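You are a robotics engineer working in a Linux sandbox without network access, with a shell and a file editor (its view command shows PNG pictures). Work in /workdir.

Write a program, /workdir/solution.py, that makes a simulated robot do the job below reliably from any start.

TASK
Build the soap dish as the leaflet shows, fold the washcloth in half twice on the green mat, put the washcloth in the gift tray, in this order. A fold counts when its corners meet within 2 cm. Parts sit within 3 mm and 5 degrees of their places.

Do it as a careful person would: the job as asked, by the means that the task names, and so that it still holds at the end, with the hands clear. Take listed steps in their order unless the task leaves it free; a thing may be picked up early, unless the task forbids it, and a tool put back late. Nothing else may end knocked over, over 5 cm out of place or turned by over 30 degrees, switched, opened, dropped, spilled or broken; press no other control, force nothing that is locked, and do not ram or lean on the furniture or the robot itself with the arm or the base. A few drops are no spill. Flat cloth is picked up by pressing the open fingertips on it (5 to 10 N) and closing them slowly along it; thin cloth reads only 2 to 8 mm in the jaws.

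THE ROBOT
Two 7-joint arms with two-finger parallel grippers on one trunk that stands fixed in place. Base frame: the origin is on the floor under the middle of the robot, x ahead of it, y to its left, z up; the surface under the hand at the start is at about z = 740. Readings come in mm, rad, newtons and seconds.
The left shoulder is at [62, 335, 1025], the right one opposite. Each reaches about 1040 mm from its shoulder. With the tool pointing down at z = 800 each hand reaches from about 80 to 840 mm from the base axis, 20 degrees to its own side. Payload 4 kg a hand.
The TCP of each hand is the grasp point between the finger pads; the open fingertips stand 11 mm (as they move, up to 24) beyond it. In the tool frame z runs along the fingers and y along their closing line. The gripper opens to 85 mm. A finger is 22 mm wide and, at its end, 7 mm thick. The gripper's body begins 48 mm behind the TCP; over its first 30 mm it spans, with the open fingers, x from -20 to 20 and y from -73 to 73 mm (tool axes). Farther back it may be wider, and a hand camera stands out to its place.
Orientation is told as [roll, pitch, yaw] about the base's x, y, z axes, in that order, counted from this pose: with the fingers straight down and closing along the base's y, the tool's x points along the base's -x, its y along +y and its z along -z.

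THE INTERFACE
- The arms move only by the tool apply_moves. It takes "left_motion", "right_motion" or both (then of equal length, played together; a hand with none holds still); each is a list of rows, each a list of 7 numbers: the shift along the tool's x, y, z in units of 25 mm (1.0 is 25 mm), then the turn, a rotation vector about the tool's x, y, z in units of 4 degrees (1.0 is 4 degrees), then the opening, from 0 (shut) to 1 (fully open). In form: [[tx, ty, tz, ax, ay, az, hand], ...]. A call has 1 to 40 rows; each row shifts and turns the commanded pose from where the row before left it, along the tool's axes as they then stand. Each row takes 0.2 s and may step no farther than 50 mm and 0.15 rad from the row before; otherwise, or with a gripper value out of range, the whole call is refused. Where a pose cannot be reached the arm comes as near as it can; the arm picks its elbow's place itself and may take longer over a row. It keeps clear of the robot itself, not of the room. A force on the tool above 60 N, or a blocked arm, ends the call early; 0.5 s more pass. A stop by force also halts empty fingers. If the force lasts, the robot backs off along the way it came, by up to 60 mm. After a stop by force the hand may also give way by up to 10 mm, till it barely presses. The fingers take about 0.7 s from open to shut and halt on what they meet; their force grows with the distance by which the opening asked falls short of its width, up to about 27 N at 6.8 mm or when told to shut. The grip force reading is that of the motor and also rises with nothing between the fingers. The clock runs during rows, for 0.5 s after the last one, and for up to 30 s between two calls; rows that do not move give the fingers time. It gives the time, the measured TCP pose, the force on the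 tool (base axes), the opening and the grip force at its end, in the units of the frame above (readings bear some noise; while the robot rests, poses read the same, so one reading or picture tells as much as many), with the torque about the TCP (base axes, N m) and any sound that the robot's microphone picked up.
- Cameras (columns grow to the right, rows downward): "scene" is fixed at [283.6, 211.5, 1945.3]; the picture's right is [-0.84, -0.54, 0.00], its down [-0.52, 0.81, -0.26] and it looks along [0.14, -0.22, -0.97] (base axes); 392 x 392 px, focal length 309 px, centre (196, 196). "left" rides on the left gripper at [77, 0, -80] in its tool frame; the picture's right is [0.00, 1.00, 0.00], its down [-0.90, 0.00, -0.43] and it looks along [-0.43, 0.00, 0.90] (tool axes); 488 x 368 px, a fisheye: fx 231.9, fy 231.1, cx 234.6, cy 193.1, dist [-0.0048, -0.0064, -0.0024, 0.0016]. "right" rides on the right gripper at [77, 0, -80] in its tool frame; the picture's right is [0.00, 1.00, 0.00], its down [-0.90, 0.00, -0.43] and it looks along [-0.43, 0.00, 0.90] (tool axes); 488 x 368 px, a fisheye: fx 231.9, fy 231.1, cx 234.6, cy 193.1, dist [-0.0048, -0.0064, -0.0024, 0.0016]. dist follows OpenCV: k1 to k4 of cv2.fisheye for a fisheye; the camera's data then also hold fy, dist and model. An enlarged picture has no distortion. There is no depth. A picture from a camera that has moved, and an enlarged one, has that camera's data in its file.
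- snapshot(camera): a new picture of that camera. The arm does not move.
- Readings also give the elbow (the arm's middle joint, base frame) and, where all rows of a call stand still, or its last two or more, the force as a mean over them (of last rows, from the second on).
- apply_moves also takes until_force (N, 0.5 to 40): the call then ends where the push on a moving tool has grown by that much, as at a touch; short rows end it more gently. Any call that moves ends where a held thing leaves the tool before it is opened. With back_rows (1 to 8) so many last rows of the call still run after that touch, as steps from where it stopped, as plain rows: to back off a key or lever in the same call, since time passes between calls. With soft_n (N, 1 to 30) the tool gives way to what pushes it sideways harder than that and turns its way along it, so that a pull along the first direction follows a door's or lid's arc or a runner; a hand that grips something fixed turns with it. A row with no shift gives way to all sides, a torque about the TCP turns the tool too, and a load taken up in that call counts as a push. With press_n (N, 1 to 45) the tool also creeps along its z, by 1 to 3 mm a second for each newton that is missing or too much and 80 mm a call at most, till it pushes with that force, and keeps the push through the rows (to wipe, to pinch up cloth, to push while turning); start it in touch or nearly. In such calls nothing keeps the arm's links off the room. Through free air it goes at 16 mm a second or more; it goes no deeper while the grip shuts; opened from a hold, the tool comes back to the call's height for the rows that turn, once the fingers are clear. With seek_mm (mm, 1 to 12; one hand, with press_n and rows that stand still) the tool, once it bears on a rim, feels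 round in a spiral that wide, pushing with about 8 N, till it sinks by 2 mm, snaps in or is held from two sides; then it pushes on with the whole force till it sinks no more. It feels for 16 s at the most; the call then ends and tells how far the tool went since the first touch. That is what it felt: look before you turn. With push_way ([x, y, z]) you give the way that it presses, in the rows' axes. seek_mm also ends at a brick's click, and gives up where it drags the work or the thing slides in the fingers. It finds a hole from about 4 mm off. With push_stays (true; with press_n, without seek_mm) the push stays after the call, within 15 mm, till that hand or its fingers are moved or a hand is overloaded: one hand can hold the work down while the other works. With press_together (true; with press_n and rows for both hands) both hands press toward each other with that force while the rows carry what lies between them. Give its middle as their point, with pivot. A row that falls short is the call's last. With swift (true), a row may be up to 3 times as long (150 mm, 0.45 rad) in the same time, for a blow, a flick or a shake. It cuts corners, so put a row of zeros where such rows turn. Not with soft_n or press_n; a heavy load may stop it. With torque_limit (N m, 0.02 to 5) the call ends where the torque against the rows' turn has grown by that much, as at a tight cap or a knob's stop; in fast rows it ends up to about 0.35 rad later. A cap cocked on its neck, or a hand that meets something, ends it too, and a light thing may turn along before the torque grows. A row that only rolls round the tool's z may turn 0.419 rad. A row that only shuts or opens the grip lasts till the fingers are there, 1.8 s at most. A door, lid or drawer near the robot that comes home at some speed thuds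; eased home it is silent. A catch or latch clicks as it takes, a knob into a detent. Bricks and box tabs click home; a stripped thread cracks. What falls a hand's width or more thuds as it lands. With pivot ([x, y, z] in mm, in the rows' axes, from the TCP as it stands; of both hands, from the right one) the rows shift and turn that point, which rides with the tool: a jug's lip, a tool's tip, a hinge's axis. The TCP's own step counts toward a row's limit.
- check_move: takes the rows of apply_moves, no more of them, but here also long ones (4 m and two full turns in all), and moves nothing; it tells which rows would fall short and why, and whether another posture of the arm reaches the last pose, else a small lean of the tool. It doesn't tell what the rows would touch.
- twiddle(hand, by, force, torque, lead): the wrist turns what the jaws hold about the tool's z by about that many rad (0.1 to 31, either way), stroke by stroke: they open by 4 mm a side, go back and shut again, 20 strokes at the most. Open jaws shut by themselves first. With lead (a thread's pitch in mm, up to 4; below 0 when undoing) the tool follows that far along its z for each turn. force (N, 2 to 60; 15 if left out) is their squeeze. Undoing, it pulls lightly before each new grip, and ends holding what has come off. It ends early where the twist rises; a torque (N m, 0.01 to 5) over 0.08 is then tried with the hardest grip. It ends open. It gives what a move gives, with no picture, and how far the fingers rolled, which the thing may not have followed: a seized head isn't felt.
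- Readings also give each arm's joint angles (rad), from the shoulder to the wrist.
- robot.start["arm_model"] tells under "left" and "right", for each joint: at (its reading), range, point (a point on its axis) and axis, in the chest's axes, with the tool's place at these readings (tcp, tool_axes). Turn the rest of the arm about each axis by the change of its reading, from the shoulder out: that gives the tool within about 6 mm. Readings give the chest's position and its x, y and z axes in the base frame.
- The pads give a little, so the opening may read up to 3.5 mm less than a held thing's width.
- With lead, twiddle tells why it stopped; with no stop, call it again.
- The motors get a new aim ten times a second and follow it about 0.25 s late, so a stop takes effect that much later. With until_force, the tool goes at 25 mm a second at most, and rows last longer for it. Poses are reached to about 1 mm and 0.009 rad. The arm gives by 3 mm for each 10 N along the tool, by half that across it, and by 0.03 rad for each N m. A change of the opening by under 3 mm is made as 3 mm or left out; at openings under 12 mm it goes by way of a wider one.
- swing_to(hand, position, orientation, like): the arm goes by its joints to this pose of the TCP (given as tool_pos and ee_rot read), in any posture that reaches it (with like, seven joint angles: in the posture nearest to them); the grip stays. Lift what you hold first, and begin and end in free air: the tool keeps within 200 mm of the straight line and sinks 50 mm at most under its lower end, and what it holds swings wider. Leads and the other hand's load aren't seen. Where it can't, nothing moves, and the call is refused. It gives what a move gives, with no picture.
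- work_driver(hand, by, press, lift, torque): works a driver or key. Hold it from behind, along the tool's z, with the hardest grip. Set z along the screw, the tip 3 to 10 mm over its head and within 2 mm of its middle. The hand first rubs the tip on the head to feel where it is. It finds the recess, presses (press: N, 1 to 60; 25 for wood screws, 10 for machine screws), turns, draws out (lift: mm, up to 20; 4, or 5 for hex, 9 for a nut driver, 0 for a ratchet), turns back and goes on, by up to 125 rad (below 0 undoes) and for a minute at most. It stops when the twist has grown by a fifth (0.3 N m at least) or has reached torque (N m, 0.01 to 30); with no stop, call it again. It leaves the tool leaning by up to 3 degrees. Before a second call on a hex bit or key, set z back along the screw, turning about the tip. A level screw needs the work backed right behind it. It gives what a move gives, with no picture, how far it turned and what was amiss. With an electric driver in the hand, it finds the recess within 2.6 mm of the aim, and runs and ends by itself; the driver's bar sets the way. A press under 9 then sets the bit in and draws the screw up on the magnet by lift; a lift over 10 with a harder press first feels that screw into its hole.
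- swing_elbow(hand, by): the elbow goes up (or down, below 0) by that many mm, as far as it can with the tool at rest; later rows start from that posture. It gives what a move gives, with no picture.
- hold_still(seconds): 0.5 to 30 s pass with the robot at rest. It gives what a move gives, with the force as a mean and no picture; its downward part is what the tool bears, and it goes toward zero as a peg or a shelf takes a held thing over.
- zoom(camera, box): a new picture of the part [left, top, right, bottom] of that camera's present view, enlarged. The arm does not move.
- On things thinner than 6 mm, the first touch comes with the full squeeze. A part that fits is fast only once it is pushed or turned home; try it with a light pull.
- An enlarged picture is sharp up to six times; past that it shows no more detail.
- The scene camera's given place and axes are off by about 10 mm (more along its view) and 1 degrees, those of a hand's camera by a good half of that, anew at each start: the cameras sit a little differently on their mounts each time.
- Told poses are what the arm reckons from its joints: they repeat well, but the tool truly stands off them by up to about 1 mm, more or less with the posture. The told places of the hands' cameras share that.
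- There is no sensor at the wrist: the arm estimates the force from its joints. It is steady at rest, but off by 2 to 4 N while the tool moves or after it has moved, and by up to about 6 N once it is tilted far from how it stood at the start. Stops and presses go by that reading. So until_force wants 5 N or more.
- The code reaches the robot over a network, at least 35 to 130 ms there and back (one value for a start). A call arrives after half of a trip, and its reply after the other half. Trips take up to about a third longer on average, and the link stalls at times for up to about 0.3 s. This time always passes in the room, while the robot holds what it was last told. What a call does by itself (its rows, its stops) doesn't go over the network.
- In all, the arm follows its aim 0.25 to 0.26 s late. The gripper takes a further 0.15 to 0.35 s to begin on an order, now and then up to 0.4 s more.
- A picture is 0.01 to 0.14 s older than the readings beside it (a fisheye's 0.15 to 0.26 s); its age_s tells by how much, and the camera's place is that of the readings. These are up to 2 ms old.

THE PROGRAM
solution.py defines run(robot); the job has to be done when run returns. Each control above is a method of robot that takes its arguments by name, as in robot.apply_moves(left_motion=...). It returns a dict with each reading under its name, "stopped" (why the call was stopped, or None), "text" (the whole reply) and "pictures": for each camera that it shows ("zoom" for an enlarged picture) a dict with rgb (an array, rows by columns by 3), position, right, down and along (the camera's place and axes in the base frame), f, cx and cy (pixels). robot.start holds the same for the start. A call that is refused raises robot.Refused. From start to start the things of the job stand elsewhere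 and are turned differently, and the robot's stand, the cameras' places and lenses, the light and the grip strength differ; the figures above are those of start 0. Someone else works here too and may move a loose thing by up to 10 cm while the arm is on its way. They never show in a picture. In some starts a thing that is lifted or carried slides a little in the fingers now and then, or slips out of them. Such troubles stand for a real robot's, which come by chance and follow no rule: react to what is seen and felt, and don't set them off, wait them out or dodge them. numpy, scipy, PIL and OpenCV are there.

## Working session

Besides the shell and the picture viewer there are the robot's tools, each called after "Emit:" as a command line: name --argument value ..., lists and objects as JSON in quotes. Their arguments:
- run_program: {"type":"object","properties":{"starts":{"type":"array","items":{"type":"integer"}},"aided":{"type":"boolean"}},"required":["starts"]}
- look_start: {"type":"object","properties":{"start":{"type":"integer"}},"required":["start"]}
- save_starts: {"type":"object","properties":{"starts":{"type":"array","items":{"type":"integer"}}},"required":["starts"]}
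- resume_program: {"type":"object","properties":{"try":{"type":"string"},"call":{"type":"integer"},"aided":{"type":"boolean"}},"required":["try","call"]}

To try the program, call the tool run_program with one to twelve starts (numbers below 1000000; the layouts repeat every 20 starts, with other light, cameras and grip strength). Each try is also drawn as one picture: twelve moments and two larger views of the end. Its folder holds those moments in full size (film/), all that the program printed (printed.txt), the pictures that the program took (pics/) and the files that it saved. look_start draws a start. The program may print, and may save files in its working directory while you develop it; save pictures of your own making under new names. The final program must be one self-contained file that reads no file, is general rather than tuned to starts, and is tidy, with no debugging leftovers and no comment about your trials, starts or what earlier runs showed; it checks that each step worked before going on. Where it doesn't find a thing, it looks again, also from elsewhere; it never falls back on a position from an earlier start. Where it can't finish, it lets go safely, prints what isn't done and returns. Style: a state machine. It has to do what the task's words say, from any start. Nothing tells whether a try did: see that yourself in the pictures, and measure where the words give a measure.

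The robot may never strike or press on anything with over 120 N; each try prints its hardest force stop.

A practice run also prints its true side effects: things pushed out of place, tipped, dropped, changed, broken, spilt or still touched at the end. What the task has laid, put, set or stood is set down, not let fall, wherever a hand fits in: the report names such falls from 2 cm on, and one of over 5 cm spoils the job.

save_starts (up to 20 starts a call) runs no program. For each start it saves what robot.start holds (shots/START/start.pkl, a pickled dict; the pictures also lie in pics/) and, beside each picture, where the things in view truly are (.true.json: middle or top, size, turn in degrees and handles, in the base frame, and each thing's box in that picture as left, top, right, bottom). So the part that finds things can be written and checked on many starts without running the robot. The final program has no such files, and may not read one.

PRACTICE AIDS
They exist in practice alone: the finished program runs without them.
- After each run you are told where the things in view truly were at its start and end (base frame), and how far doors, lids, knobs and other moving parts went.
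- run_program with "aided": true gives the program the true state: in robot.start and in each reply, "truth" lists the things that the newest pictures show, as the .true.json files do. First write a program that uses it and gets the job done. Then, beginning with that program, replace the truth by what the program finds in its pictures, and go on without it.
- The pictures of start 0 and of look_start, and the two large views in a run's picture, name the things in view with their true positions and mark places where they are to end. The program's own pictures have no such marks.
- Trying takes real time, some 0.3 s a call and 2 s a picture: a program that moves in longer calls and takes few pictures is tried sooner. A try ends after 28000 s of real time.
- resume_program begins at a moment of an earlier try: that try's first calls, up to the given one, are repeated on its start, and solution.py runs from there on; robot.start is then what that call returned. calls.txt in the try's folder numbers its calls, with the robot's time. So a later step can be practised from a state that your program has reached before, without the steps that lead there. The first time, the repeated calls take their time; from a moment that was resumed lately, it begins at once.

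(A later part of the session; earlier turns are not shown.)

```bash
cd /workdir; cat src/s27_shapes.py src/s30_arms.py
```

```text
# ---------------------------------------------------------------- rigid things

class Shape:
    """A rigid thing made of boxes (pairs of opposite corners), with tests for three kinds of colour:
    its own, that of its background, and that of things which may cover it.
    Its outline is trusted only above the height lowest.
    """

    def __init__(self, boxes, colour, backing, cover, spacing, lowest=-math.inf):
        self.boxes = np.sort(np.array(boxes, float), axis=1)
        self.colour, self.backing, self.cover = colour, backing, cover
        self.half, self.top = self.boxes[:, 1, :2].max(0), self.boxes[:, 1, 2].max()
        points, ways = [], []
        for box, axis in itertools.product(self.boxes, range(3)):
            count = math.ceil((box[1, axis] - box[0, axis]) / spacing)
            steps = box[0, axis] + (np.arange(count) + 0.5) / count * (box[1, axis] - box[0, axis])
            for one, other in itertools.product(box[:, (axis + 1) % 3], box[:, (axis + 2) % 3]):
                edge = np.column_stack([steps, np.full(count, one), np.full(count, other)])
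                points.append(np.roll(edge, axis, axis=1))
                ways.append(np.tile(np.eye(3)[axis], (count, 1)))
        points, ways = np.concatenate(points), np.concatenate(ways)
        keep = points[:, 2] > lowest
        self.points, self.ways = points[keep], ways[keep]

    def outline(self, view, place):
        """Points of the outline that the view shows, and the outward ways there, in the shape's axes."""
        eye = (view.eye - place[:3]) @ axes_of(place)
        outward = np.cross(self.ways, self.points - eye)
        outward /= length(outward)[:, None] + 1e-9
        before, after = (rays_meet(self.boxes, eye, self.points + step * outward) for step in (-0.2, 0.2))
        outward *= np.where(before, 1, -1)[:, None]
        points, outward = self.points[before != after], outward[before != after]
        beyond = placed(points + 1.5 * outward, place)
        shown = (rays_meet(self.boxes, eye, points - 1.5 * outward) & ~rays_meet(self.boxes, eye, points + 1.5 * outward)
                 & ~view.behind_fingers(beyond) & view.shows(beyond))
        return points[shown], outward[shown]

    def stencils(self, yaw, grain):
        """Filters that average a plan over the shape's footprint, turned by yaw, and over a band around it."""
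        count = math.ceil((length(self.boxes[..., :2]).max() + 14) / grain)
        local = turned(np.stack(np.mgrid[-count:count + 1, -count:count + 1], -1) * grain, -yaw)[..., None, :]
        gap = np.maximum(self.boxes[:, 0, :2] - local, local - self.boxes[:, 1, :2]).max(-1).min(-1)
        return [(part / part.sum()).astype(np.float32) for part in (gap <= 0, (gap > 5) & (gap < 11))]

    def candidates(self, view, centre, half, z):
        """Rough poses at the height z at which the view shows something like this shape, the likeliest first."""
        grain = 2.0 if self.boxes.max() < 100 else 4.0
        plan = Plan(view, centre, half, z + self.top, grain)
        blank = np.isnan(plan.rgb[..., 0])
        masks = [np.where(blank, 0.6, test(plan.rgb) | self.cover(plan.rgb)).astype(np.float32)
                 for test in (self.colour, self.backing)]
        yaws = np.arange(36) * PI / 36
        scores = np.array([sum(cv2.filter2D(mask, -1, stencil, borderType=cv2.BORDER_CONSTANT)
                               for mask, stencil in zip(masks, self.stencils(yaw, grain))) - 1 for yaw in yaws])
        best, found = cv2.GaussianBlur(scores.max(0), (0, 0), 0.8), []
        while best.max() > 0.45 and len(found) < 16:
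            cell = np.unravel_index(best.argmax(), best.shape)
            found.append(pose(*plan.xy[cell], z, yaws[scores[:, cell[0], cell[1]].argmax()]))
            local = abs(turned(plan.xy - plan.xy[cell], -found[-1][5]))
            best[(local < self.half + [15, 7]).all(-1)] = 0
        return found

    def edges(self, view, place, reach):
        """Pairs the outline with the edges of the shape's colour that lie within reach of it.

        Gives the points, their outward ways, the edges' pixels, the ways in the picture (a pixel's width
        long, in mm), and which points have an edge. Points under a cover are left out.
        """
        points, outward = self.outline(view, place)
        if len(points) < 12:
            return None
        pixels = view.project(placed(points, place))
        ways = view.project(placed(points + outward, place)) - pixels
        scale = length(ways)[:, None] + 1e-9
        ways /= scale
        margin = 3
        half = int(np.clip(reach * np.median(scale), 2, 60)) + margin
        steps = np.arange(-half, half + 1)
        middle = steps[margin:-margin]
        strips = view.colours(pixels[:, None] + steps[None, :, None] * ways[:, None])
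        blank = ndimage.maximum_filter1d(np.isnan(strips[..., 0]), 2 * margin + 1)[:, margin:-margin]
        strips = np.nan_to_num(strips)
        tint = np.stack(tints(strips), -1)
        score = length(tint[:, 4:] - tint[:, :-4])[:, 1:-1] * (1 - 0.5 * abs(middle) / half)
        score *= self.colour(strips)[:, :-2 * margin] & self.backing(strips)[:, 2 * margin:] & ~blank
        best, found = score.argmax(1), score.max(1) > 0.08
        hues = strips[np.arange(len(points))[:, None], best[:, None] + np.arange(2 * margin + 1)]
        hues -= hues.mean(-1, keepdims=True)
        contrast = hues[:, :1] - hues[:, -1:]
        share = ((hues - hues[:, -1:]) * contrast).sum(-1) / ((contrast ** 2).sum(-1) + 1e-9)
        offset = middle[best] - margin - 0.5 + np.clip(share, 0, 1).sum(1)
        bare = found | ~(self.cover(strips[:, half]) | blank[:, half - margin])
        return [part[bare] for part in (points, outward, pixels + offset[:, None] * ways, ways / scale, found)]

    def fit(self, view, guess, slack, reach, partly=False):
        """Moves a pose till the outline lies on the picture's edges; slack tells how far each part may be off.

        Gives the pose and a grade from 0 to 1: the share of the outline that matches, as a mean over its
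        four sides or, if the shape is only partly in sight, over all that shows.
        """
        def misses(change):
            return ((view.project(placed(points, guess + change * slack)) - edges) * ways).sum(1)

        change = np.zeros(6)
        for span in (reach, reach, reach / 2, 2.0, 1.2):
            pairs = self.edges(view, guess + change * slack, span)
            if pairs is None or pairs[-1].sum() < 12:
                return guess, 0.0
            points, outward, edges, ways, found = pairs
            tolerance = max(span / 2, 1.8 * np.median(length(ways)))
            for _ in range(5):
                miss = misses(change)
                slopes = np.column_stack([(misses(change + 1e-3 * step) - miss) / 1e-3 for step in np.eye(6)])
                weighted = slopes.T * found / (1 + (2 * miss / tolerance) ** 2)
                change -= np.linalg.solve(weighted @ slopes + np.eye(6), weighted @ miss + change)
        matched = found & (abs(misses(change)) < tolerance + 0.1)
        sides = np.round(np.arctan2(outward[:, 1], outward[:, 0]) / (PI / 2)) % 4
        shares = [matched[sides == side].mean() if (sides == side).sum() >= 5 else 0.0 for side in range(4)]
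        return guess + change * slack, matched.mean() if partly else np.mean(shares)

    def find(self, view, centre, half, z, slack):
        """All poses about a centre at which the view shows this shape."""
        fits = [self.fit(view, guess, slack, 8.0) for guess in self.candidates(view, centre, half, z)]
        return [place for place, grade in fits if grade > GOOD_GRADE]


def block(size, colour, spacing, lowest=-math.inf):
    half = np.array(size) / 2
    return Shape([[-half, half]], colour, lambda rgb: ~colour(rgb), is_nothing, spacing, lowest)


def frame_boxes():
    boxes = []
    for side in (-1, 1):
        boxes.append([[-81, side * 34.3, 0], [81, side * 39, 17]])
        boxes.append([[-81, side * 22.2, 0], [81, side * 34.3, POCKET_FLOOR]])
        boxes.append([[side * 69, -22.2, 0], [side * 79, 22.2, 8.8]])
        for start, end in zip([-81] + [u + 6.8 for u in POCKETS], [u - 6.8 for u in POCKETS] + [81]):
            boxes.append([[start, side * 22.2, POCKET_FLOOR], [end, side * 34.3, 17]])
    return boxes


POCKETS = (-65, -39, -13, 13, 39, 65)
POCKET_FLOOR = 10.0
TRAY_FLOOR = 745.0
FRAME = Shape(frame_boxes(), is_brown, is_green, is_part, 2.0, lowest=9.5)
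TRAY = Shape([[[-134, -109, 0], [134, 109, 24]]], is_white, is_green, is_goods, 5.0, lowest=5)
SLAT = block((66.6, 11.8, 18), is_tan, 1.0)
SEATED_SLAT = block((66.6, 11.8, 18), is_pale, 1.0, lowest=0)
TOPPLED_SLAT = block((66.6, 17.8, 12), is_tan, 1.0)
SOAP = block((77.4, 51.4, 25), is_violet, 1.5)

GOOD_GRADE = 0.6
LYING = pose(20, 20, 0.2, 0.3)              # slack of a thing that lies flat at a known height
KNOWN = pose(0.3, 0.3, 0.2, 0.004)           # ... that has just been measured
LOOSE = pose(20, 20, 4, 0.3, 0.1)           # ... that may lie on something
GRIPPED = pose(10, 10, 0.1, 0.01, 0.005)    # ... that sits in the fingers as it was taken
SLIPPED = pose(10, 10, 4, 0.01, 0.2)        # ... that has moved in them


Part = namedtuple('Part', 'shape place')


def best_fit(view, shapes, guess):
    """The part, of any of these shapes, that best matches a view near a guessed pose, and its grade."""
    fits = [(shape, *shape.fit(view, guess, LOOSE, 8.0)) for shape in shapes]
    return max(((Part(shape, place), grade * (place[2] - shape.top > MAT - 9)) for shape, place, grade in fits),
               key=lambda fit: fit[1])


def seat(frame, pocket):
    """The pose of a slat in this pocket of the frame."""
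    return pose(*placed(np.array([pocket, 0, POCKET_FLOOR + SLAT.top]), frame), frame[5] + PI / 2)


def soap_seat(frame):
    return raised(frame, POCKET_FLOOR + 2 * SLAT.top + SOAP.top)


# ---------------------------------------------------------------- arms

def bearing(hand, point):
    return heading(np.asarray(point[:2]) - SHOULDER[hand][:2])


def wrist_yaw(hand, point, yaw, period=PI):
    """Of the yaws that differ from this one by whole periods, the one in the middle of the wrist's range."""
    middle = bearing(hand, point) + PI
    return middle + wrap(yaw - middle, period)


def shortfall(hand, place):
    """How far the wrist would have to be beyond its reach, outward or inward, at this pose."""
    span = length(place[:3] - HAND_LENGTH * tool_axes(place)[:, 2] - SHOULDER[hand])
    return max(span - ARM_REACH, ARM_FOLDED - span, 0.0)


def lookout(point, height, yaw, pitch=0.2):
    """The pose that puts the hand's camera this high over a point of the mat."""
    place = pose(point[0], point[1], MAT + height, yaw, pitch)
    place[:3] -= tool_axes(place) @ CAMERA
    return place


def within_reach(hand, place):
    """This pose, pitched no more than the arm needs to reach it, or as helps most."""
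    options = [place + pose(0, 0, 0, pitch=pitch) for pitch in sorted(np.arange(-11, 12) * 0.05, key=abs)]
    return min(options, key=lambda option: shortfall(hand, option))


class Arms:
    """Both arms with their grippers and cameras."""

    def __init__(self, robot):
        self.robot = robot
        self.reading = robot.hold_still(seconds=0.5)
        self.asked = {hand: min(self.width(hand), FULL_WIDTH) for hand in HANDS}
        self.mount = {hand: np.zeros(6) for hand in HANDS}
        self.gains = {hand: np.ones(3, np.float32) for hand in HANDS}
        self.lens = {hand: robot.snapshot(camera=hand)['pictures'][hand] for hand in HANDS}

    def width(self, hand):
        return self.reading[hand + '_width']

    def place(self, hand):
        """The measured pose, with a yaw that counts the wrist's whole turns."""
        point = self.reading[hand + '_tool_pos']
        roll, pitch, yaw = self.reading[hand + '_ee_rot']
        rough = PI + bearing(hand, point) - SIDE[hand] * self.reading[hand + '_joint angles'][6]
        return pose(*point, rough + wrap(yaw - rough), pitch, roll)

    def play(self, paths, **options):
        """Plays (pose, width) paths of equal length. Gives the reason if that was stopped."""
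        for first in range(0, len(next(iter(paths.values()))), 40):
            motions = {}
            for hand, path in paths.items():
                before, rows = self.place(hand), []
                for place, width in path[first:first + 40]:
                    axes = tool_axes(before)
                    shift = (place[:3] - before[:3]) @ axes / 25
                    turn = Rotation.from_matrix(axes.T @ tool_axes(place)).as_rotvec(degrees=True) / 4
                    rows.append([*shift.tolist(), *turn.tolist(), float(width) / FULL_WIDTH])
                    before, self.asked[hand] = place, width
                motions[hand + '_motion'] = rows
            self.reading = self.robot.apply_moves(**motions, **options)
            for line in self.reading['text'].split('\n'):  #DEV
                if any(w in line for w in ('reach', 'heard', 'sound', 'left the', 'blocked', 'above')): print('  !!', line[:170])  #DEV
            if self.reading['stopped']:
                return self.reading['stopped']
            if any(length(self.place(hand)[:3] - path[:first + 40][-1][0][:3]) > 15 for hand, path in paths.items()):
                return 'fell short'
        return None

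    def move(self, routes, width=None, step=40.0, rest=0, **options):
        """Takes each hand along straight lines through its poses, in step with the other hand."""
        paths = {hand: [] for hand in routes}
        starts = {hand: self.place(hand) for hand in routes}
        for goals in zip(*routes.values()):
            legs = {hand: goal - starts[hand] for hand, goal in zip(routes, goals)}
            count = math.ceil(max(max(length(leg[:3]) / step, length(leg[3:]) / 0.12, 1) for leg in legs.values()))
            for hand, leg in legs.items():
                opening = self.asked[hand] if width is None else width
                paths[hand] += [(starts[hand] + leg * (row + 1) / count, opening) for row in range(count)]
                starts[hand] = starts[hand] + leg
        return self.play({hand: path + path[-1:] * rest for hand, path in paths.items()}, **options)

    def go(self, hand, *goals, **options):
        return self.move({hand: goals}, **options)

    def travel(self, hand, goal, **options):
        """Goes to a pose, rising first if it lies higher and coming down last if it lies lower."""
        start = self.place(hand)
        climb = goal[2] - start[2]
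        corner = raised(start, min(climb, 40)) if climb > 0 else raised(goal, min(-climb, 40))
        return self.go(hand, corner, goal, **options)

    def grip(self, hand, *widths, **options):
        return self.play({hand: [(self.place(hand), width) for width in widths]}, **options)

    def swing(self, hand, goal):
        """Goes to a pose by the joints, ending with the elbow up and the wrist in the middle of its range."""
        self.reading = self.robot.swing_to(hand=hand, position=goal[:3].tolist(), orientation=goal[3:].tolist(),
                                           like=[0, 0.4, 0, 1.5, 0, 1.2, 0])

    def look(self, hand, point, radius):
        """An enlarged view of what lies within the radius of a point."""
        place, lens = self.place(hand), self.lens[hand]
        local = ((np.asarray(point[:3]) - place[:3]) @ tool_axes(place) - CAMERA) @ CAMERA_AXES
        off_axis = math.atan2(length(local[:2]), local[2])
        centre = [lens['cx'], lens['cy']] + lens['f'] * off_axis * unit(heading(local))
        half = min(lens['f'] * math.atan2(radius, length(local)), 170.0)
        centre = np.clip(centre, half + 8, np.array(lens['rgb'].shape[1::-1]) - half - 8)
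        reply = self.robot.zoom(camera=hand, box=np.r_[centre - half, centre + half].tolist())
        self.truth = reply.get('truth')  #DEV
        return View(reply['pictures']['zoom'], self.mount[hand], self.gains[hand], place, self.width(hand))
```

```bash
cd /workdir; cat src/s40_dish.py src/s60_cloth.py src/s90_job.py
```

```text
# ---------------------------------------------------------------- the soap dish

READY = {'left': pose(430, 230, 1000, PI), 'right': pose(430, -330, 1000, PI)}
PARKED = {'left': pose(330, 400, 1000, PI), 'right': pose(330, -400, 1000, PI)}
CARRY = 776.0                   # a part's underside clears the tray's rim and the other parts
RIM = FRAME.top - POCKET_FLOOR  # how deep the pockets are
HOVER = 38.0                    # how far over a grasp the hand stops to look

# A grip turns the hand by turn against the part, shuts from opening to size and reaches bite below the
# part's top; along and across set it off from the part's middle. Each list has its best grip first.
Grip = namedtuple('Grip', 'turn size opening bite along across lean', defaults=(0, 0, 0))
GRIPS = {
    SLAT: [Grip(0, 12, 22, 7), Grip(0, 12, 17, 7), Grip(0, 12, 17, 7, 14), Grip(0, 12, 17, 7, -14),
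           Grip(PI / 2, 67, 75, 7)],
    TOPPLED_SLAT: [Grip(PI / 2, 67, 77, 6, lean=-0.5), Grip(PI / 2, 67, 77, 3, lean=0.8)],
    SOAP: [Grip(0, 52, 66, 16), Grip(0, 52, 59, 12), Grip(PI / 2, 78, 85, 14)],
}
ASKEW_GRIPS = [Grip(0, 14, 30, 7), Grip(PI / 2, 67, 85, 7), Grip(0, 14, 30, 7, 16), Grip(0, 14, 30, 7, -16)]
PAIR_GRIPS = [Grip(PI / 2, 67, 85, 7, across=side * 10) for side in (1, -1)]

# A lump is what shows of a slat that lies askew, or of two that touch.
Lump = namedtuple('Lump', 'place width')


def grip_spot(place, grip, height=0.0):
    return placed(np.array([grip.along, grip.across, height]), place)


def grasp_pose(part, grip):
    """The right tool's pose for this grip, leaning if it has to reach."""
    tips = grip_spot(part.place, grip, part.shape.top - grip.bite)
    depth = tip_depth(grip.size)
    grasp = pose(*tips[:2], tips[2] + depth, wrist_yaw('right', tips, part.place[5] + grip.turn), grip.lean)
    if not grip.lean:
        grasp = within_reach('right', grasp)
    grasp[:3] = tips - depth * tool_axes(grasp)[:, 2]
    return grasp


def tool_for(tool, part, goal):
    """The right tool's pose that brings a part which it holds to the goal, or to the goal turned end for end."""
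    moved = follow(tool, part, goal)
    return follow(tool, part, goal + pose(0, 0, 0, wrist_yaw('right', moved, moved[5]) - moved[5]))


def outside(points, centre, yaw, half):
    """How far points lie outside an upright box of these half sizes; below zero if they are within it."""
    return (abs(turned(points[..., :2] - centre[:2], -yaw)) - half).max(-1)


def outside_fingers(points, place, grip):
    return outside(points, grip_spot(place, grip), place[5] + grip.turn, [11, grip.opening / 2 + 12])


class DishStates:
    """The states that build the dish, all with the right hand. Each returns the next state."""

    def scan(self, spots, height):
        """Views from over these spots, one after the other."""
        for spot in spots:
            place = within_reach('right', lookout([max(spot[0], 350), spot[1]], height, PI))
            if shortfall('right', place) < 10:
                self.arms.travel('right', place, width=FULL_WIDTH, rest=2)
                yield self.arms.look('right', [*spot, MAT], 1.1 * height)

    def look_down(self, thing, yaw):
        """A close view from over a thing, with the seated slats blanked out of it."""
        yaw = wrist_yaw('right', thing, yaw)
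        self.arms.travel('right', within_reach('right', lookout(thing, 170, yaw, 0.0)), width=FULL_WIDTH, rest=2)
        return self.arms.look('right', [*thing[:2], MAT + 20], 115).without(self.seated_slats())

    def locate(self, shape, near):
        """Finds the frame or the tray on the mat, looking first where it was last seen."""
        spots = ([] if near is None else [near[:2]]) + [(x, y) for x in (560, 400, 700) for y in (-280, -80, -450)]
        for view in self.scan(spots, 340 if shape is TRAY else 280):
            found = shape.find(view, view.eye, 330, MAT, LYING)
            if found:
                place = found[0]
                if near is not None:
                    place[5] = near[5] + wrap(place[5] - near[5], PI)
                return place
        raise Trouble('the tray was not found' if shape is TRAY else 'the frame was not found')

    def view_frame(self):
        """Measures the frame from above, searching for it if it has been moved."""
        for _ in range(3):
            view = self.look_down(self.frame, self.frame[5] + PI / 2)
            frame, grade = FRAME.fit(view, self.frame, LYING, 6.0)
            print('    frame', (frame - self.frame)[[0, 1, 2]].round(1), 'grade %.2f' % grade)  #DEV
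            if grade > GOOD_GRADE:
                self.frame = frame
                return view
            self.frame = self.locate(FRAME, self.frame)
        raise Trouble('the frame could not be measured')

    def seated_slats(self):
        return [Part(SLAT, seat(self.frame, pocket)) for pocket in POCKETS if pocket not in self.empty]

    def is_seated(self, view, pocket):
        goal = seat(self.frame, pocket)
        slat, grade = SEATED_SLAT.fit(view, goal, LYING, 2.5, partly=True)
        print('    seated?', pocket, ((slat - goal)[:3] @ axes_of(goal)).round(1), (slat - goal)[5].round(3), '%.2f' % grade)  #DEV
        return grade > 0.5 and length(slat[:2] - goal[:2]) < 2.2 and abs(slat[5] - goal[5]) < 0.05

    def inspect_dish(self):
        """Looks at the dish and goes on with whatever it lacks."""
        view = self.view_frame()
        if self.just_set and self.is_seated(view, self.empty[0]):
            self.empty.pop(0)
        self.just_set = False
        if self.empty:
            self.lump = self.nearest_lump(view.without(self.seated_slats()), self.frame, 150)
            in_way = self.lump and outside(self.lump.place, self.frame, self.frame[5], FRAME.half) < 28
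            return self.grab_lump if in_way else self.find_parts
        return self.inspect_soap

    def inspect_soap(self):
        view, goal = self.arms.look('right', raised(self.frame, 40), 100), soap_seat(self.frame)
        soap, grade = SOAP.fit(view, goal, LYING, 10.0)
        print('    soap', (soap - goal).round(2), grade)  #DEV
        if grade < GOOD_GRADE:
            return self.find_parts
        if length(soap[:2] - goal[:2]) < 1.8 and abs(soap[5] - goal[5]) < 0.05:
            self.done.add('dish')
            return self.find_cloth
        self.parts = [Part(SOAP, soap)]
        return self.pick_part

    def over_tray(self, points, margin=0.0):
        return outside(points, self.tray, self.tray[5], TRAY.half) < margin

    def nearest_lump(self, view, centre, half):
        """The slat-sized patch of wood that lies nearest a centre, or None."""
        plan = Plan(view, centre, half, MAT + 20)
        wood = is_pale(plan.rgb) & (is_tan(plan.rgb) | ~self.over_tray(plan.xy, 25))
        wood &= view.on_level(plan.pixels.reshape(-1, 2), MAT)[:, 0].reshape(wood.shape) > self.edge + 2
        wood = plan.grown(plan.grown(wood, -3), 3)
        joined = wood | plan.grown(wood, 12) & np.isnan(plan.rgb[..., 0])
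        joined = wood | plan.grown(plan.grown(joined, -5), 5)
        lumps = []
        for patch in plan.patches(joined):
            middle, yaw, long, wide = tight_box(plan.xy[patch])
            whole = plan.seen[plan.grown(patch, 2)].all()
            print('    patch', middle.round(), round(yaw, 2), round(long), round(wide)) if long > 20 else 0  #DEV
            if whole and 35 < long < 100 and 8 < wide < 60 and all(length(middle - ghost) > 15 for ghost in self.ghosts):
                lumps.append(Lump(pose(*middle, MAT + 20, yaw), wide))
        return min(lumps, key=lambda lump: length(lump.place[:2] - centre[:2]), default=None)

    def loose_parts(self, view):
        """The soap and the slats that a view shows to lie free."""
        view, parts = view.without(self.seated_slats() if self.empty else []), []
        for shapes in ([SOAP], [SLAT, TOPPLED_SLAT]):
            for guess in shapes[0].candidates(view, view.eye, 230, MAT + 3 + shapes[0].top):
                part, grade = best_fit(view, shapes, guess)
                taken = [other.place[:2] for other in parts] + self.ghosts
                if grade > GOOD_GRADE and all(length(part.place[:2] - other) > 10 for other in taken):
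                    parts.append(part)
        return parts

    def wanted(self):
        return [part for part in self.parts if (part.shape is SOAP) != bool(self.empty)]

    def find_parts(self):
        """Looks for the next part in the tray, then by the frame, then farther round them."""
        middle = (self.tray[:2] + self.frame[:2]) / 2
        around = [middle + offset for offset in ([0, 0], [0, 200], [0, -200], [230, 0], [-120, 170], [-120, -170])]
        for number, view in enumerate(self.scan([self.tray[:2], self.frame[:2] + [40, 0]] + around, 250)):
            self.parts = self.loose_parts(view)
            if number == 0:
                tray, grade = TRAY.fit(view, self.tray, LYING, 8.0)
                print('    tray', (tray - self.tray)[:2].round(1), 'grade %.2f' % grade, len(self.parts))  #DEV
                self.tray = tray if grade > GOOD_GRADE else self.locate(TRAY, self.tray)
                self.stock = self.parts
            if self.wanted():
                return self.pick_part
            self.lump = self.empty and self.nearest_lump(view.without(self.seated_slats()), view.eye, 170)
            if self.lump:
                return self.grab_lump
        if self.ghosts:
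            self.ghosts = []
            return self.inspect_dish
        raise Trouble('a slat was not found' if self.empty else 'the soap was not found')

    def obstacles(self, but):
        """Points on the edges of the tray, the dish and the loose parts, but for a part at one place."""
        loose = [part for part in self.stock + self.parts if length(part.place[:2] - but[:2]) > 10]
        things = [Part(TRAY, self.tray), Part(FRAME, self.frame)] + self.seated_slats() + loose
        return np.concatenate([placed(shape.points, place) for shape, place in things])

    def failures(self, place, grip):
        return sum(grip == old and length(place[:2] - spot[:2]) < 15 for spot, old in self.failed_grips)

    def merit(self, part, grip):
        """Rates a grip by the room for its fingers, the arm's reach, its rank and how often it has failed."""
        grasp, points = grasp_pose(part, grip), self.obstacles(part.place)
        points = points[points[:, 2] > min(part.place[2] + part.shape.top - grip.bite - 3, MAT + 20)]
        room = outside_fingers(points, part.place, grip).min()
        reach = max(shortfall('right', raised(grasp, height)) for height in (0, HOVER))
        rank = GRIPS[part.shape].index(grip)
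        return min(room, 2) - reach - 3 * abs(grasp[4] - grip.lean) - 0.7 * rank - 8 * self.failures(part.place, grip)

    def close_look(self, rough, grip):
        """Hovers over a part and gives it as it truly lies; None for a part that is gone or a slat that lies askew."""
        self.arms.travel('right', raised(grasp_pose(rough, grip), HOVER), width=max(grip.opening, 30), rest=2)
        view = self.arms.look('right', rough.place, 65)
        (shape, place), grade = best_fit(view, [SOAP] if rough.shape is SOAP else [SLAT, TOPPLED_SLAT], rough.place)
        print('    close', '%.2f' % grade, place.round(2), shape.top, tuple(np.round(grip, 1).tolist()))  #DEV
        floor = TRAY_FLOOR if self.over_tray(place) else MAT
        if grade > 0.7 and abs(place[2] - shape.top - floor) < 5 and abs(place[4]) < 0.08:
            return Part(shape, shape.fit(view, pose(*place[:2], floor + shape.top, place[5]), LYING, 3.0)[0])
        return Part(shape, place) if shape is SOAP and grade > GOOD_GRADE else None

    def pick_part(self):
        """Takes whichever wanted part gives the best grip."""
        rough, grip = max(((part, grip) for part in self.wanted() for grip in GRIPS[part.shape]),
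                          key=lambda choice: self.merit(*choice))
        part = self.close_look(rough, grip)
        if part and part.shape is not rough.shape and not self.failures(part.place, grip):
            self.failed_grips.append((part.place, grip))
            self.parts = [part]
            return self.pick_part
        if part and part.shape is rough.shape and self.take(part, grip):
            if part.shape is TOPPLED_SLAT or abs(self.holding - grip.size) > 2.5:
                return self.put_aside
            return self.set_soap if part.shape is SOAP else self.set_slat
        self.failed_grips.append((rough.place, grip))
        if rough.shape is not SOAP and (part is None or len(self.failed_grips) > 2):
            self.lump = Lump(rough.place, 0)
            return self.grab_lump
        return self.inspect_dish

    def grab_lump(self):
        """Takes a slat that lies askew or against another, reaching as low as what lies round it allows."""
        rough = self.lump.place
        lump = self.nearest_lump(self.look_down(rough, rough[5]), rough, 90)
        if lump is None or length(lump.place[:2] - rough[:2]) > 25:
            self.ghosts.append(rough[:2])
            return self.find_parts
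        points, floor = self.obstacles(lump.place), TRAY_FLOOR if self.over_tray(lump.place) else MAT
        levels = {grip: points[outside_fingers(points, lump.place, grip) < -2, 2].max(initial=floor + 2) + 1.5
                  for grip in (PAIR_GRIPS if lump.width > 25 else []) + ASKEW_GRIPS}
        grip = min(levels, key=lambda grip: levels[grip] + 30 * self.failures(lump.place, grip) + list(levels).index(grip))
        print('    lump', lump.place.round(2), round(lump.width), tuple(np.round(grip, 1).tolist()), levels[grip].round())  #DEV
        part = Part(SLAT, pose(*lump.place[:2], levels[grip] + grip.bite - SLAT.top, lump.place[5]))
        self.arms.travel('right', raised(grasp_pose(part, grip), HOVER), width=grip.opening)
        if self.take(part, grip):
            return self.put_aside
        self.failed_grips.append((lump.place, grip))
        return self.inspect_dish

    def take(self, part, grip):
        """Goes down round a part, shuts the fingers on it and lifts it. Tells whether they hold it."""
        arms, grasp, shut = self.arms, grasp_pose(part, grip), max(grip.size - 14, 0)
        arms.go('right', raised(grasp, 24), width=grip.opening, rest=1)
        arms.go('right', grasp, step=3, until_force=7)
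        landed = arms.place('right')[2] > grasp[2] + 0.6 * grip.bite
        if not landed:
            arms.grip('right', shut)
        print('    take', (arms.place('right')[2] - grasp[2]).round(1), arms.width('right'))  #DEV
        if landed or arms.width('right') < shut + 7:
            arms.grip('right', grip.opening)
            arms.go('right', raised(grasp, HOVER))
            return False
        self.held, self.held_by, self.holding, self.misses = part, arms.place('right'), arms.width('right'), 0
        arms.go('right', raised(self.held_by, max(CARRY + part.shape.top - part.place[2], 15)), step=15, rest=2)
        if self.still_holds():
            self.failed_grips = []
        return self.still_holds()

    def still_holds(self):
        if self.holding and self.arms.width('right') < self.arms.asked['right'] + 6:
            print('    LOST', self.arms.width('right'))  #DEV
            self.holding = None
        return self.holding is not None

    def let_go(self, gap, rise):
        """Opens the fingers by a gap and draws them straight up."""
        self.arms.grip('right', min(self.arms.width('right') + gap, FULL_WIDTH))
        self.holding = None
        self.arms.go('right', raised(self.arms.place('right'), rise), step=15)

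    def measure_held(self):
        """The held part's pose as the camera sees it, or None if that isn't plain to see."""
        shape, tool = self.held.shape, self.arms.place('right')
        expected = follow(self.held.place, self.held_by, tool)
        view = self.arms.look('right', expected, shape.boxes.max() + 18)
        place, grade = shape.fit(view, expected, GRIPPED, 4.0, partly=True)
        print('    held', ((place - expected)[:3] @ axes_of(expected)).round(1), '%.2f' % grade)  #DEV
        if grade < 0.75:
            slipped, slipped_grade = shape.fit(view, expected, SLIPPED, 14.0, partly=True)
            print('    slipped?', ((slipped - expected)[:3] @ axes_of(expected)).round(1), slipped[4].round(2), '%.2f' % slipped_grade)  #DEV
            if slipped_grade > grade + 0.2:
                place, grade = slipped, slipped_grade
        return place if grade > GOOD_GRADE else None

    def line_up(self, place_in):
        """Brings the held part over its place in the frame and measures both. Gives the tool's pose for
        setting it down, or None if the part is lost, sits badly in the fingers or the frame has been moved.
        """
        arms, goal = self.arms, place_in(self.frame)
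        over = raised(tool_for(self.held_by, self.held.place, goal), max(CARRY + self.held.shape.top - goal[2], 12))
        if shortfall('right', over) > 15:
            return None
        arms.travel('right', over, step=30, rest=2)
        held = self.measure_held() if self.still_holds() else None
        if held is None:
            return None
        view = arms.look('right', (2 * goal + self.frame) / 3, 95).without(self.seated_slats() + [(self.held.shape, held)])
        frame, grade = FRAME.fit(view, self.frame, KNOWN, 2.0, partly=True)
        print('    frame', (frame - self.frame)[[0, 1, 2]].round(1), 'grade %.2f' % grade)  #DEV
        return tool_for(arms.place('right'), held, place_in(frame)) if grade > 0.5 else None

    def set_slat(self):
        """Lowers the slat into the first empty pocket; if it meets the rim, lifts it and aims anew."""
        arms, pocket = self.arms, self.empty[0]
        goal = self.line_up(lambda frame: seat(frame, pocket))
        if goal is None:
            return self.put_aside
        print('    correction', (goal - arms.place('right')).round(2))  #DEV
        arms.go('right', raised(goal, 17), raised(goal, RIM + 3), step=10)
        arms.go('right', raised(goal, -1.5), step=1.7, until_force=5)
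        print('    short by', (arms.place('right') - goal).round(1)[:3])  #DEV
        if not self.still_holds():
            return self.put_aside
        if arms.place('right')[2] - goal[2] > 2.5:
            self.misses += 1
            arms.go('right', raised(goal, 20), step=10)
            return self.set_slat if self.misses < 3 else self.put_aside
        self.let_go(4, 30)
        self.just_set = True
        return self.inspect_dish

    def set_soap(self):
        goal = self.line_up(soap_seat)
        if goal is None:
            return self.put_aside
        self.arms.go('right', raised(goal, 6), step=10)
        self.arms.go('right', raised(goal, -4), step=1.7, until_force=5)
        print('    short by', (self.arms.place('right') - goal).round(1)[:3])  #DEV
        self.let_go(12, 40)
        return self.inspect_dish

    def put_aside(self):
        """Sets the held part down where the tray has most room, to be taken anew; a toppled slat is stood up."""
        if self.still_holds():
            shape, place = self.held
            roll, height = 0.0, shape.top
            if shape is TOPPLED_SLAT:
                roll, height = math.copysign(1.35, self.held_by[4] * math.sin(self.held_by[5] - place[5])), 10.5
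            spots = [pose(*placed(np.array([x, y, TRAY_FLOOR - MAT + height]), self.tray), self.tray[5] + turn, 0, roll)
                     for x in range(-90, 91, 10) for y in range(-70, 71, 10) for turn in (0, PI / 2)]
            tools, points = [tool_for(self.held_by, place, spot) for spot in spots], self.obstacles(place)
            goal = tools[np.argmax([outside(points, spot, spot[5], shape.half + 18).min()
                                    - shortfall('right', raised(tool, HOVER)) for spot, tool in zip(spots, tools)])]
            print('    aside', goal.round(2))  #DEV
            self.arms.travel('right', raised(goal, CARRY + 10 - TRAY_FLOOR), step=30)
            self.arms.go('right', raised(goal, -10), step=3, until_force=6)
            self.let_go(12, HOVER)
            self.stock = self.stock + [Part(shape, follow(place, self.held_by, goal))]
        elif self.arms.place('right')[2] < CARRY + 30:
            self.arms.go('right', raised(self.arms.place('right'), 30))
        return self.inspect_dish

class ClothStates:
    def find_cloth(self):
        return None

# ---------------------------------------------------------------- the job

STEPS = {'dish': 'build the soap dish', 'folds': 'fold the washcloth twice', 'tray': 'put the washcloth in the tray'}


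class Job(DishStates, ClothStates):
    """The state machine: what is known so far, and the states that begin the job."""

    def __init__(self, robot):
        self.arms = Arms(robot)
        self.done = set()
        self.visits = {}
        self.frame = self.tray = self.edge = self.holding = self.held = self.held_by = self.lump = None
        self.empty, self.just_set, self.misses = list(POCKETS), False, 0
        self.parts, self.stock, self.ghosts, self.failed_grips = [], [], [], []

    def get_ready(self):
        for hand in HANDS:
            self.arms.swing(hand, READY[hand])
        return self.calibrate

    def calibrate(self):
        """Learns each hand camera's mount and colour cast from three views of the mat."""
        arms, views = self.arms, {hand: [] for hand in HANDS}
        ahead = 500 + 60 * self.visits['calibrate'] - 40
        spots = {'left': (ahead, 190), 'right': (ahead, -240)}
        for twist, height in ((-1.4, 240), (0, 330), (1.4, 240)):
            arms.move({hand: [lookout(spots[hand], height, PI + twist * SIDE[hand])] for hand in HANDS},
                      width=FULL_WIDTH, rest=2)
            for hand in HANDS:
                views[hand].append(arms.look(hand, [*spots[hand], MAT], 0.9 * height))
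        mounts = {hand: fit_mount(views[hand]) for hand in HANDS}
        if any(mount is None for mount in mounts.values()):
            return self.calibrate
        arms.mount, arms.gains = mounts, {hand: fit_gains(views[hand]) for hand in HANDS}
        arms.move({'left': [PARKED['left']], 'right': [READY['right']]})
        return self.survey

    def survey(self):
        self.tray = self.locate(TRAY, None)
        self.frame = self.locate(FRAME, self.tray - pose(150, 0, 0))
        self.edge = near_edge(self.arms.look('right', self.frame, 250))
        print('    edge', self.edge)  #DEV
        return self.inspect_dish

    def run(self):
        state = self.get_ready
        try:
            while state:
                name = state.__name__
                print(name, self.arms.reading['t'])  #DEV
                self.visits[name] = self.visits.get(name, 0) + 1
                if self.visits[name] > 40:
                    raise Trouble('too many tries at ' + name.replace('_', ' '))
                state = state()
        except Trouble as trouble:
            print('Stopped:', trouble)
        for step, words in STEPS.items():
            print('Done:' if step in self.done else 'NOT done:', words)


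def run(robot):
    Job(robot).run()
```

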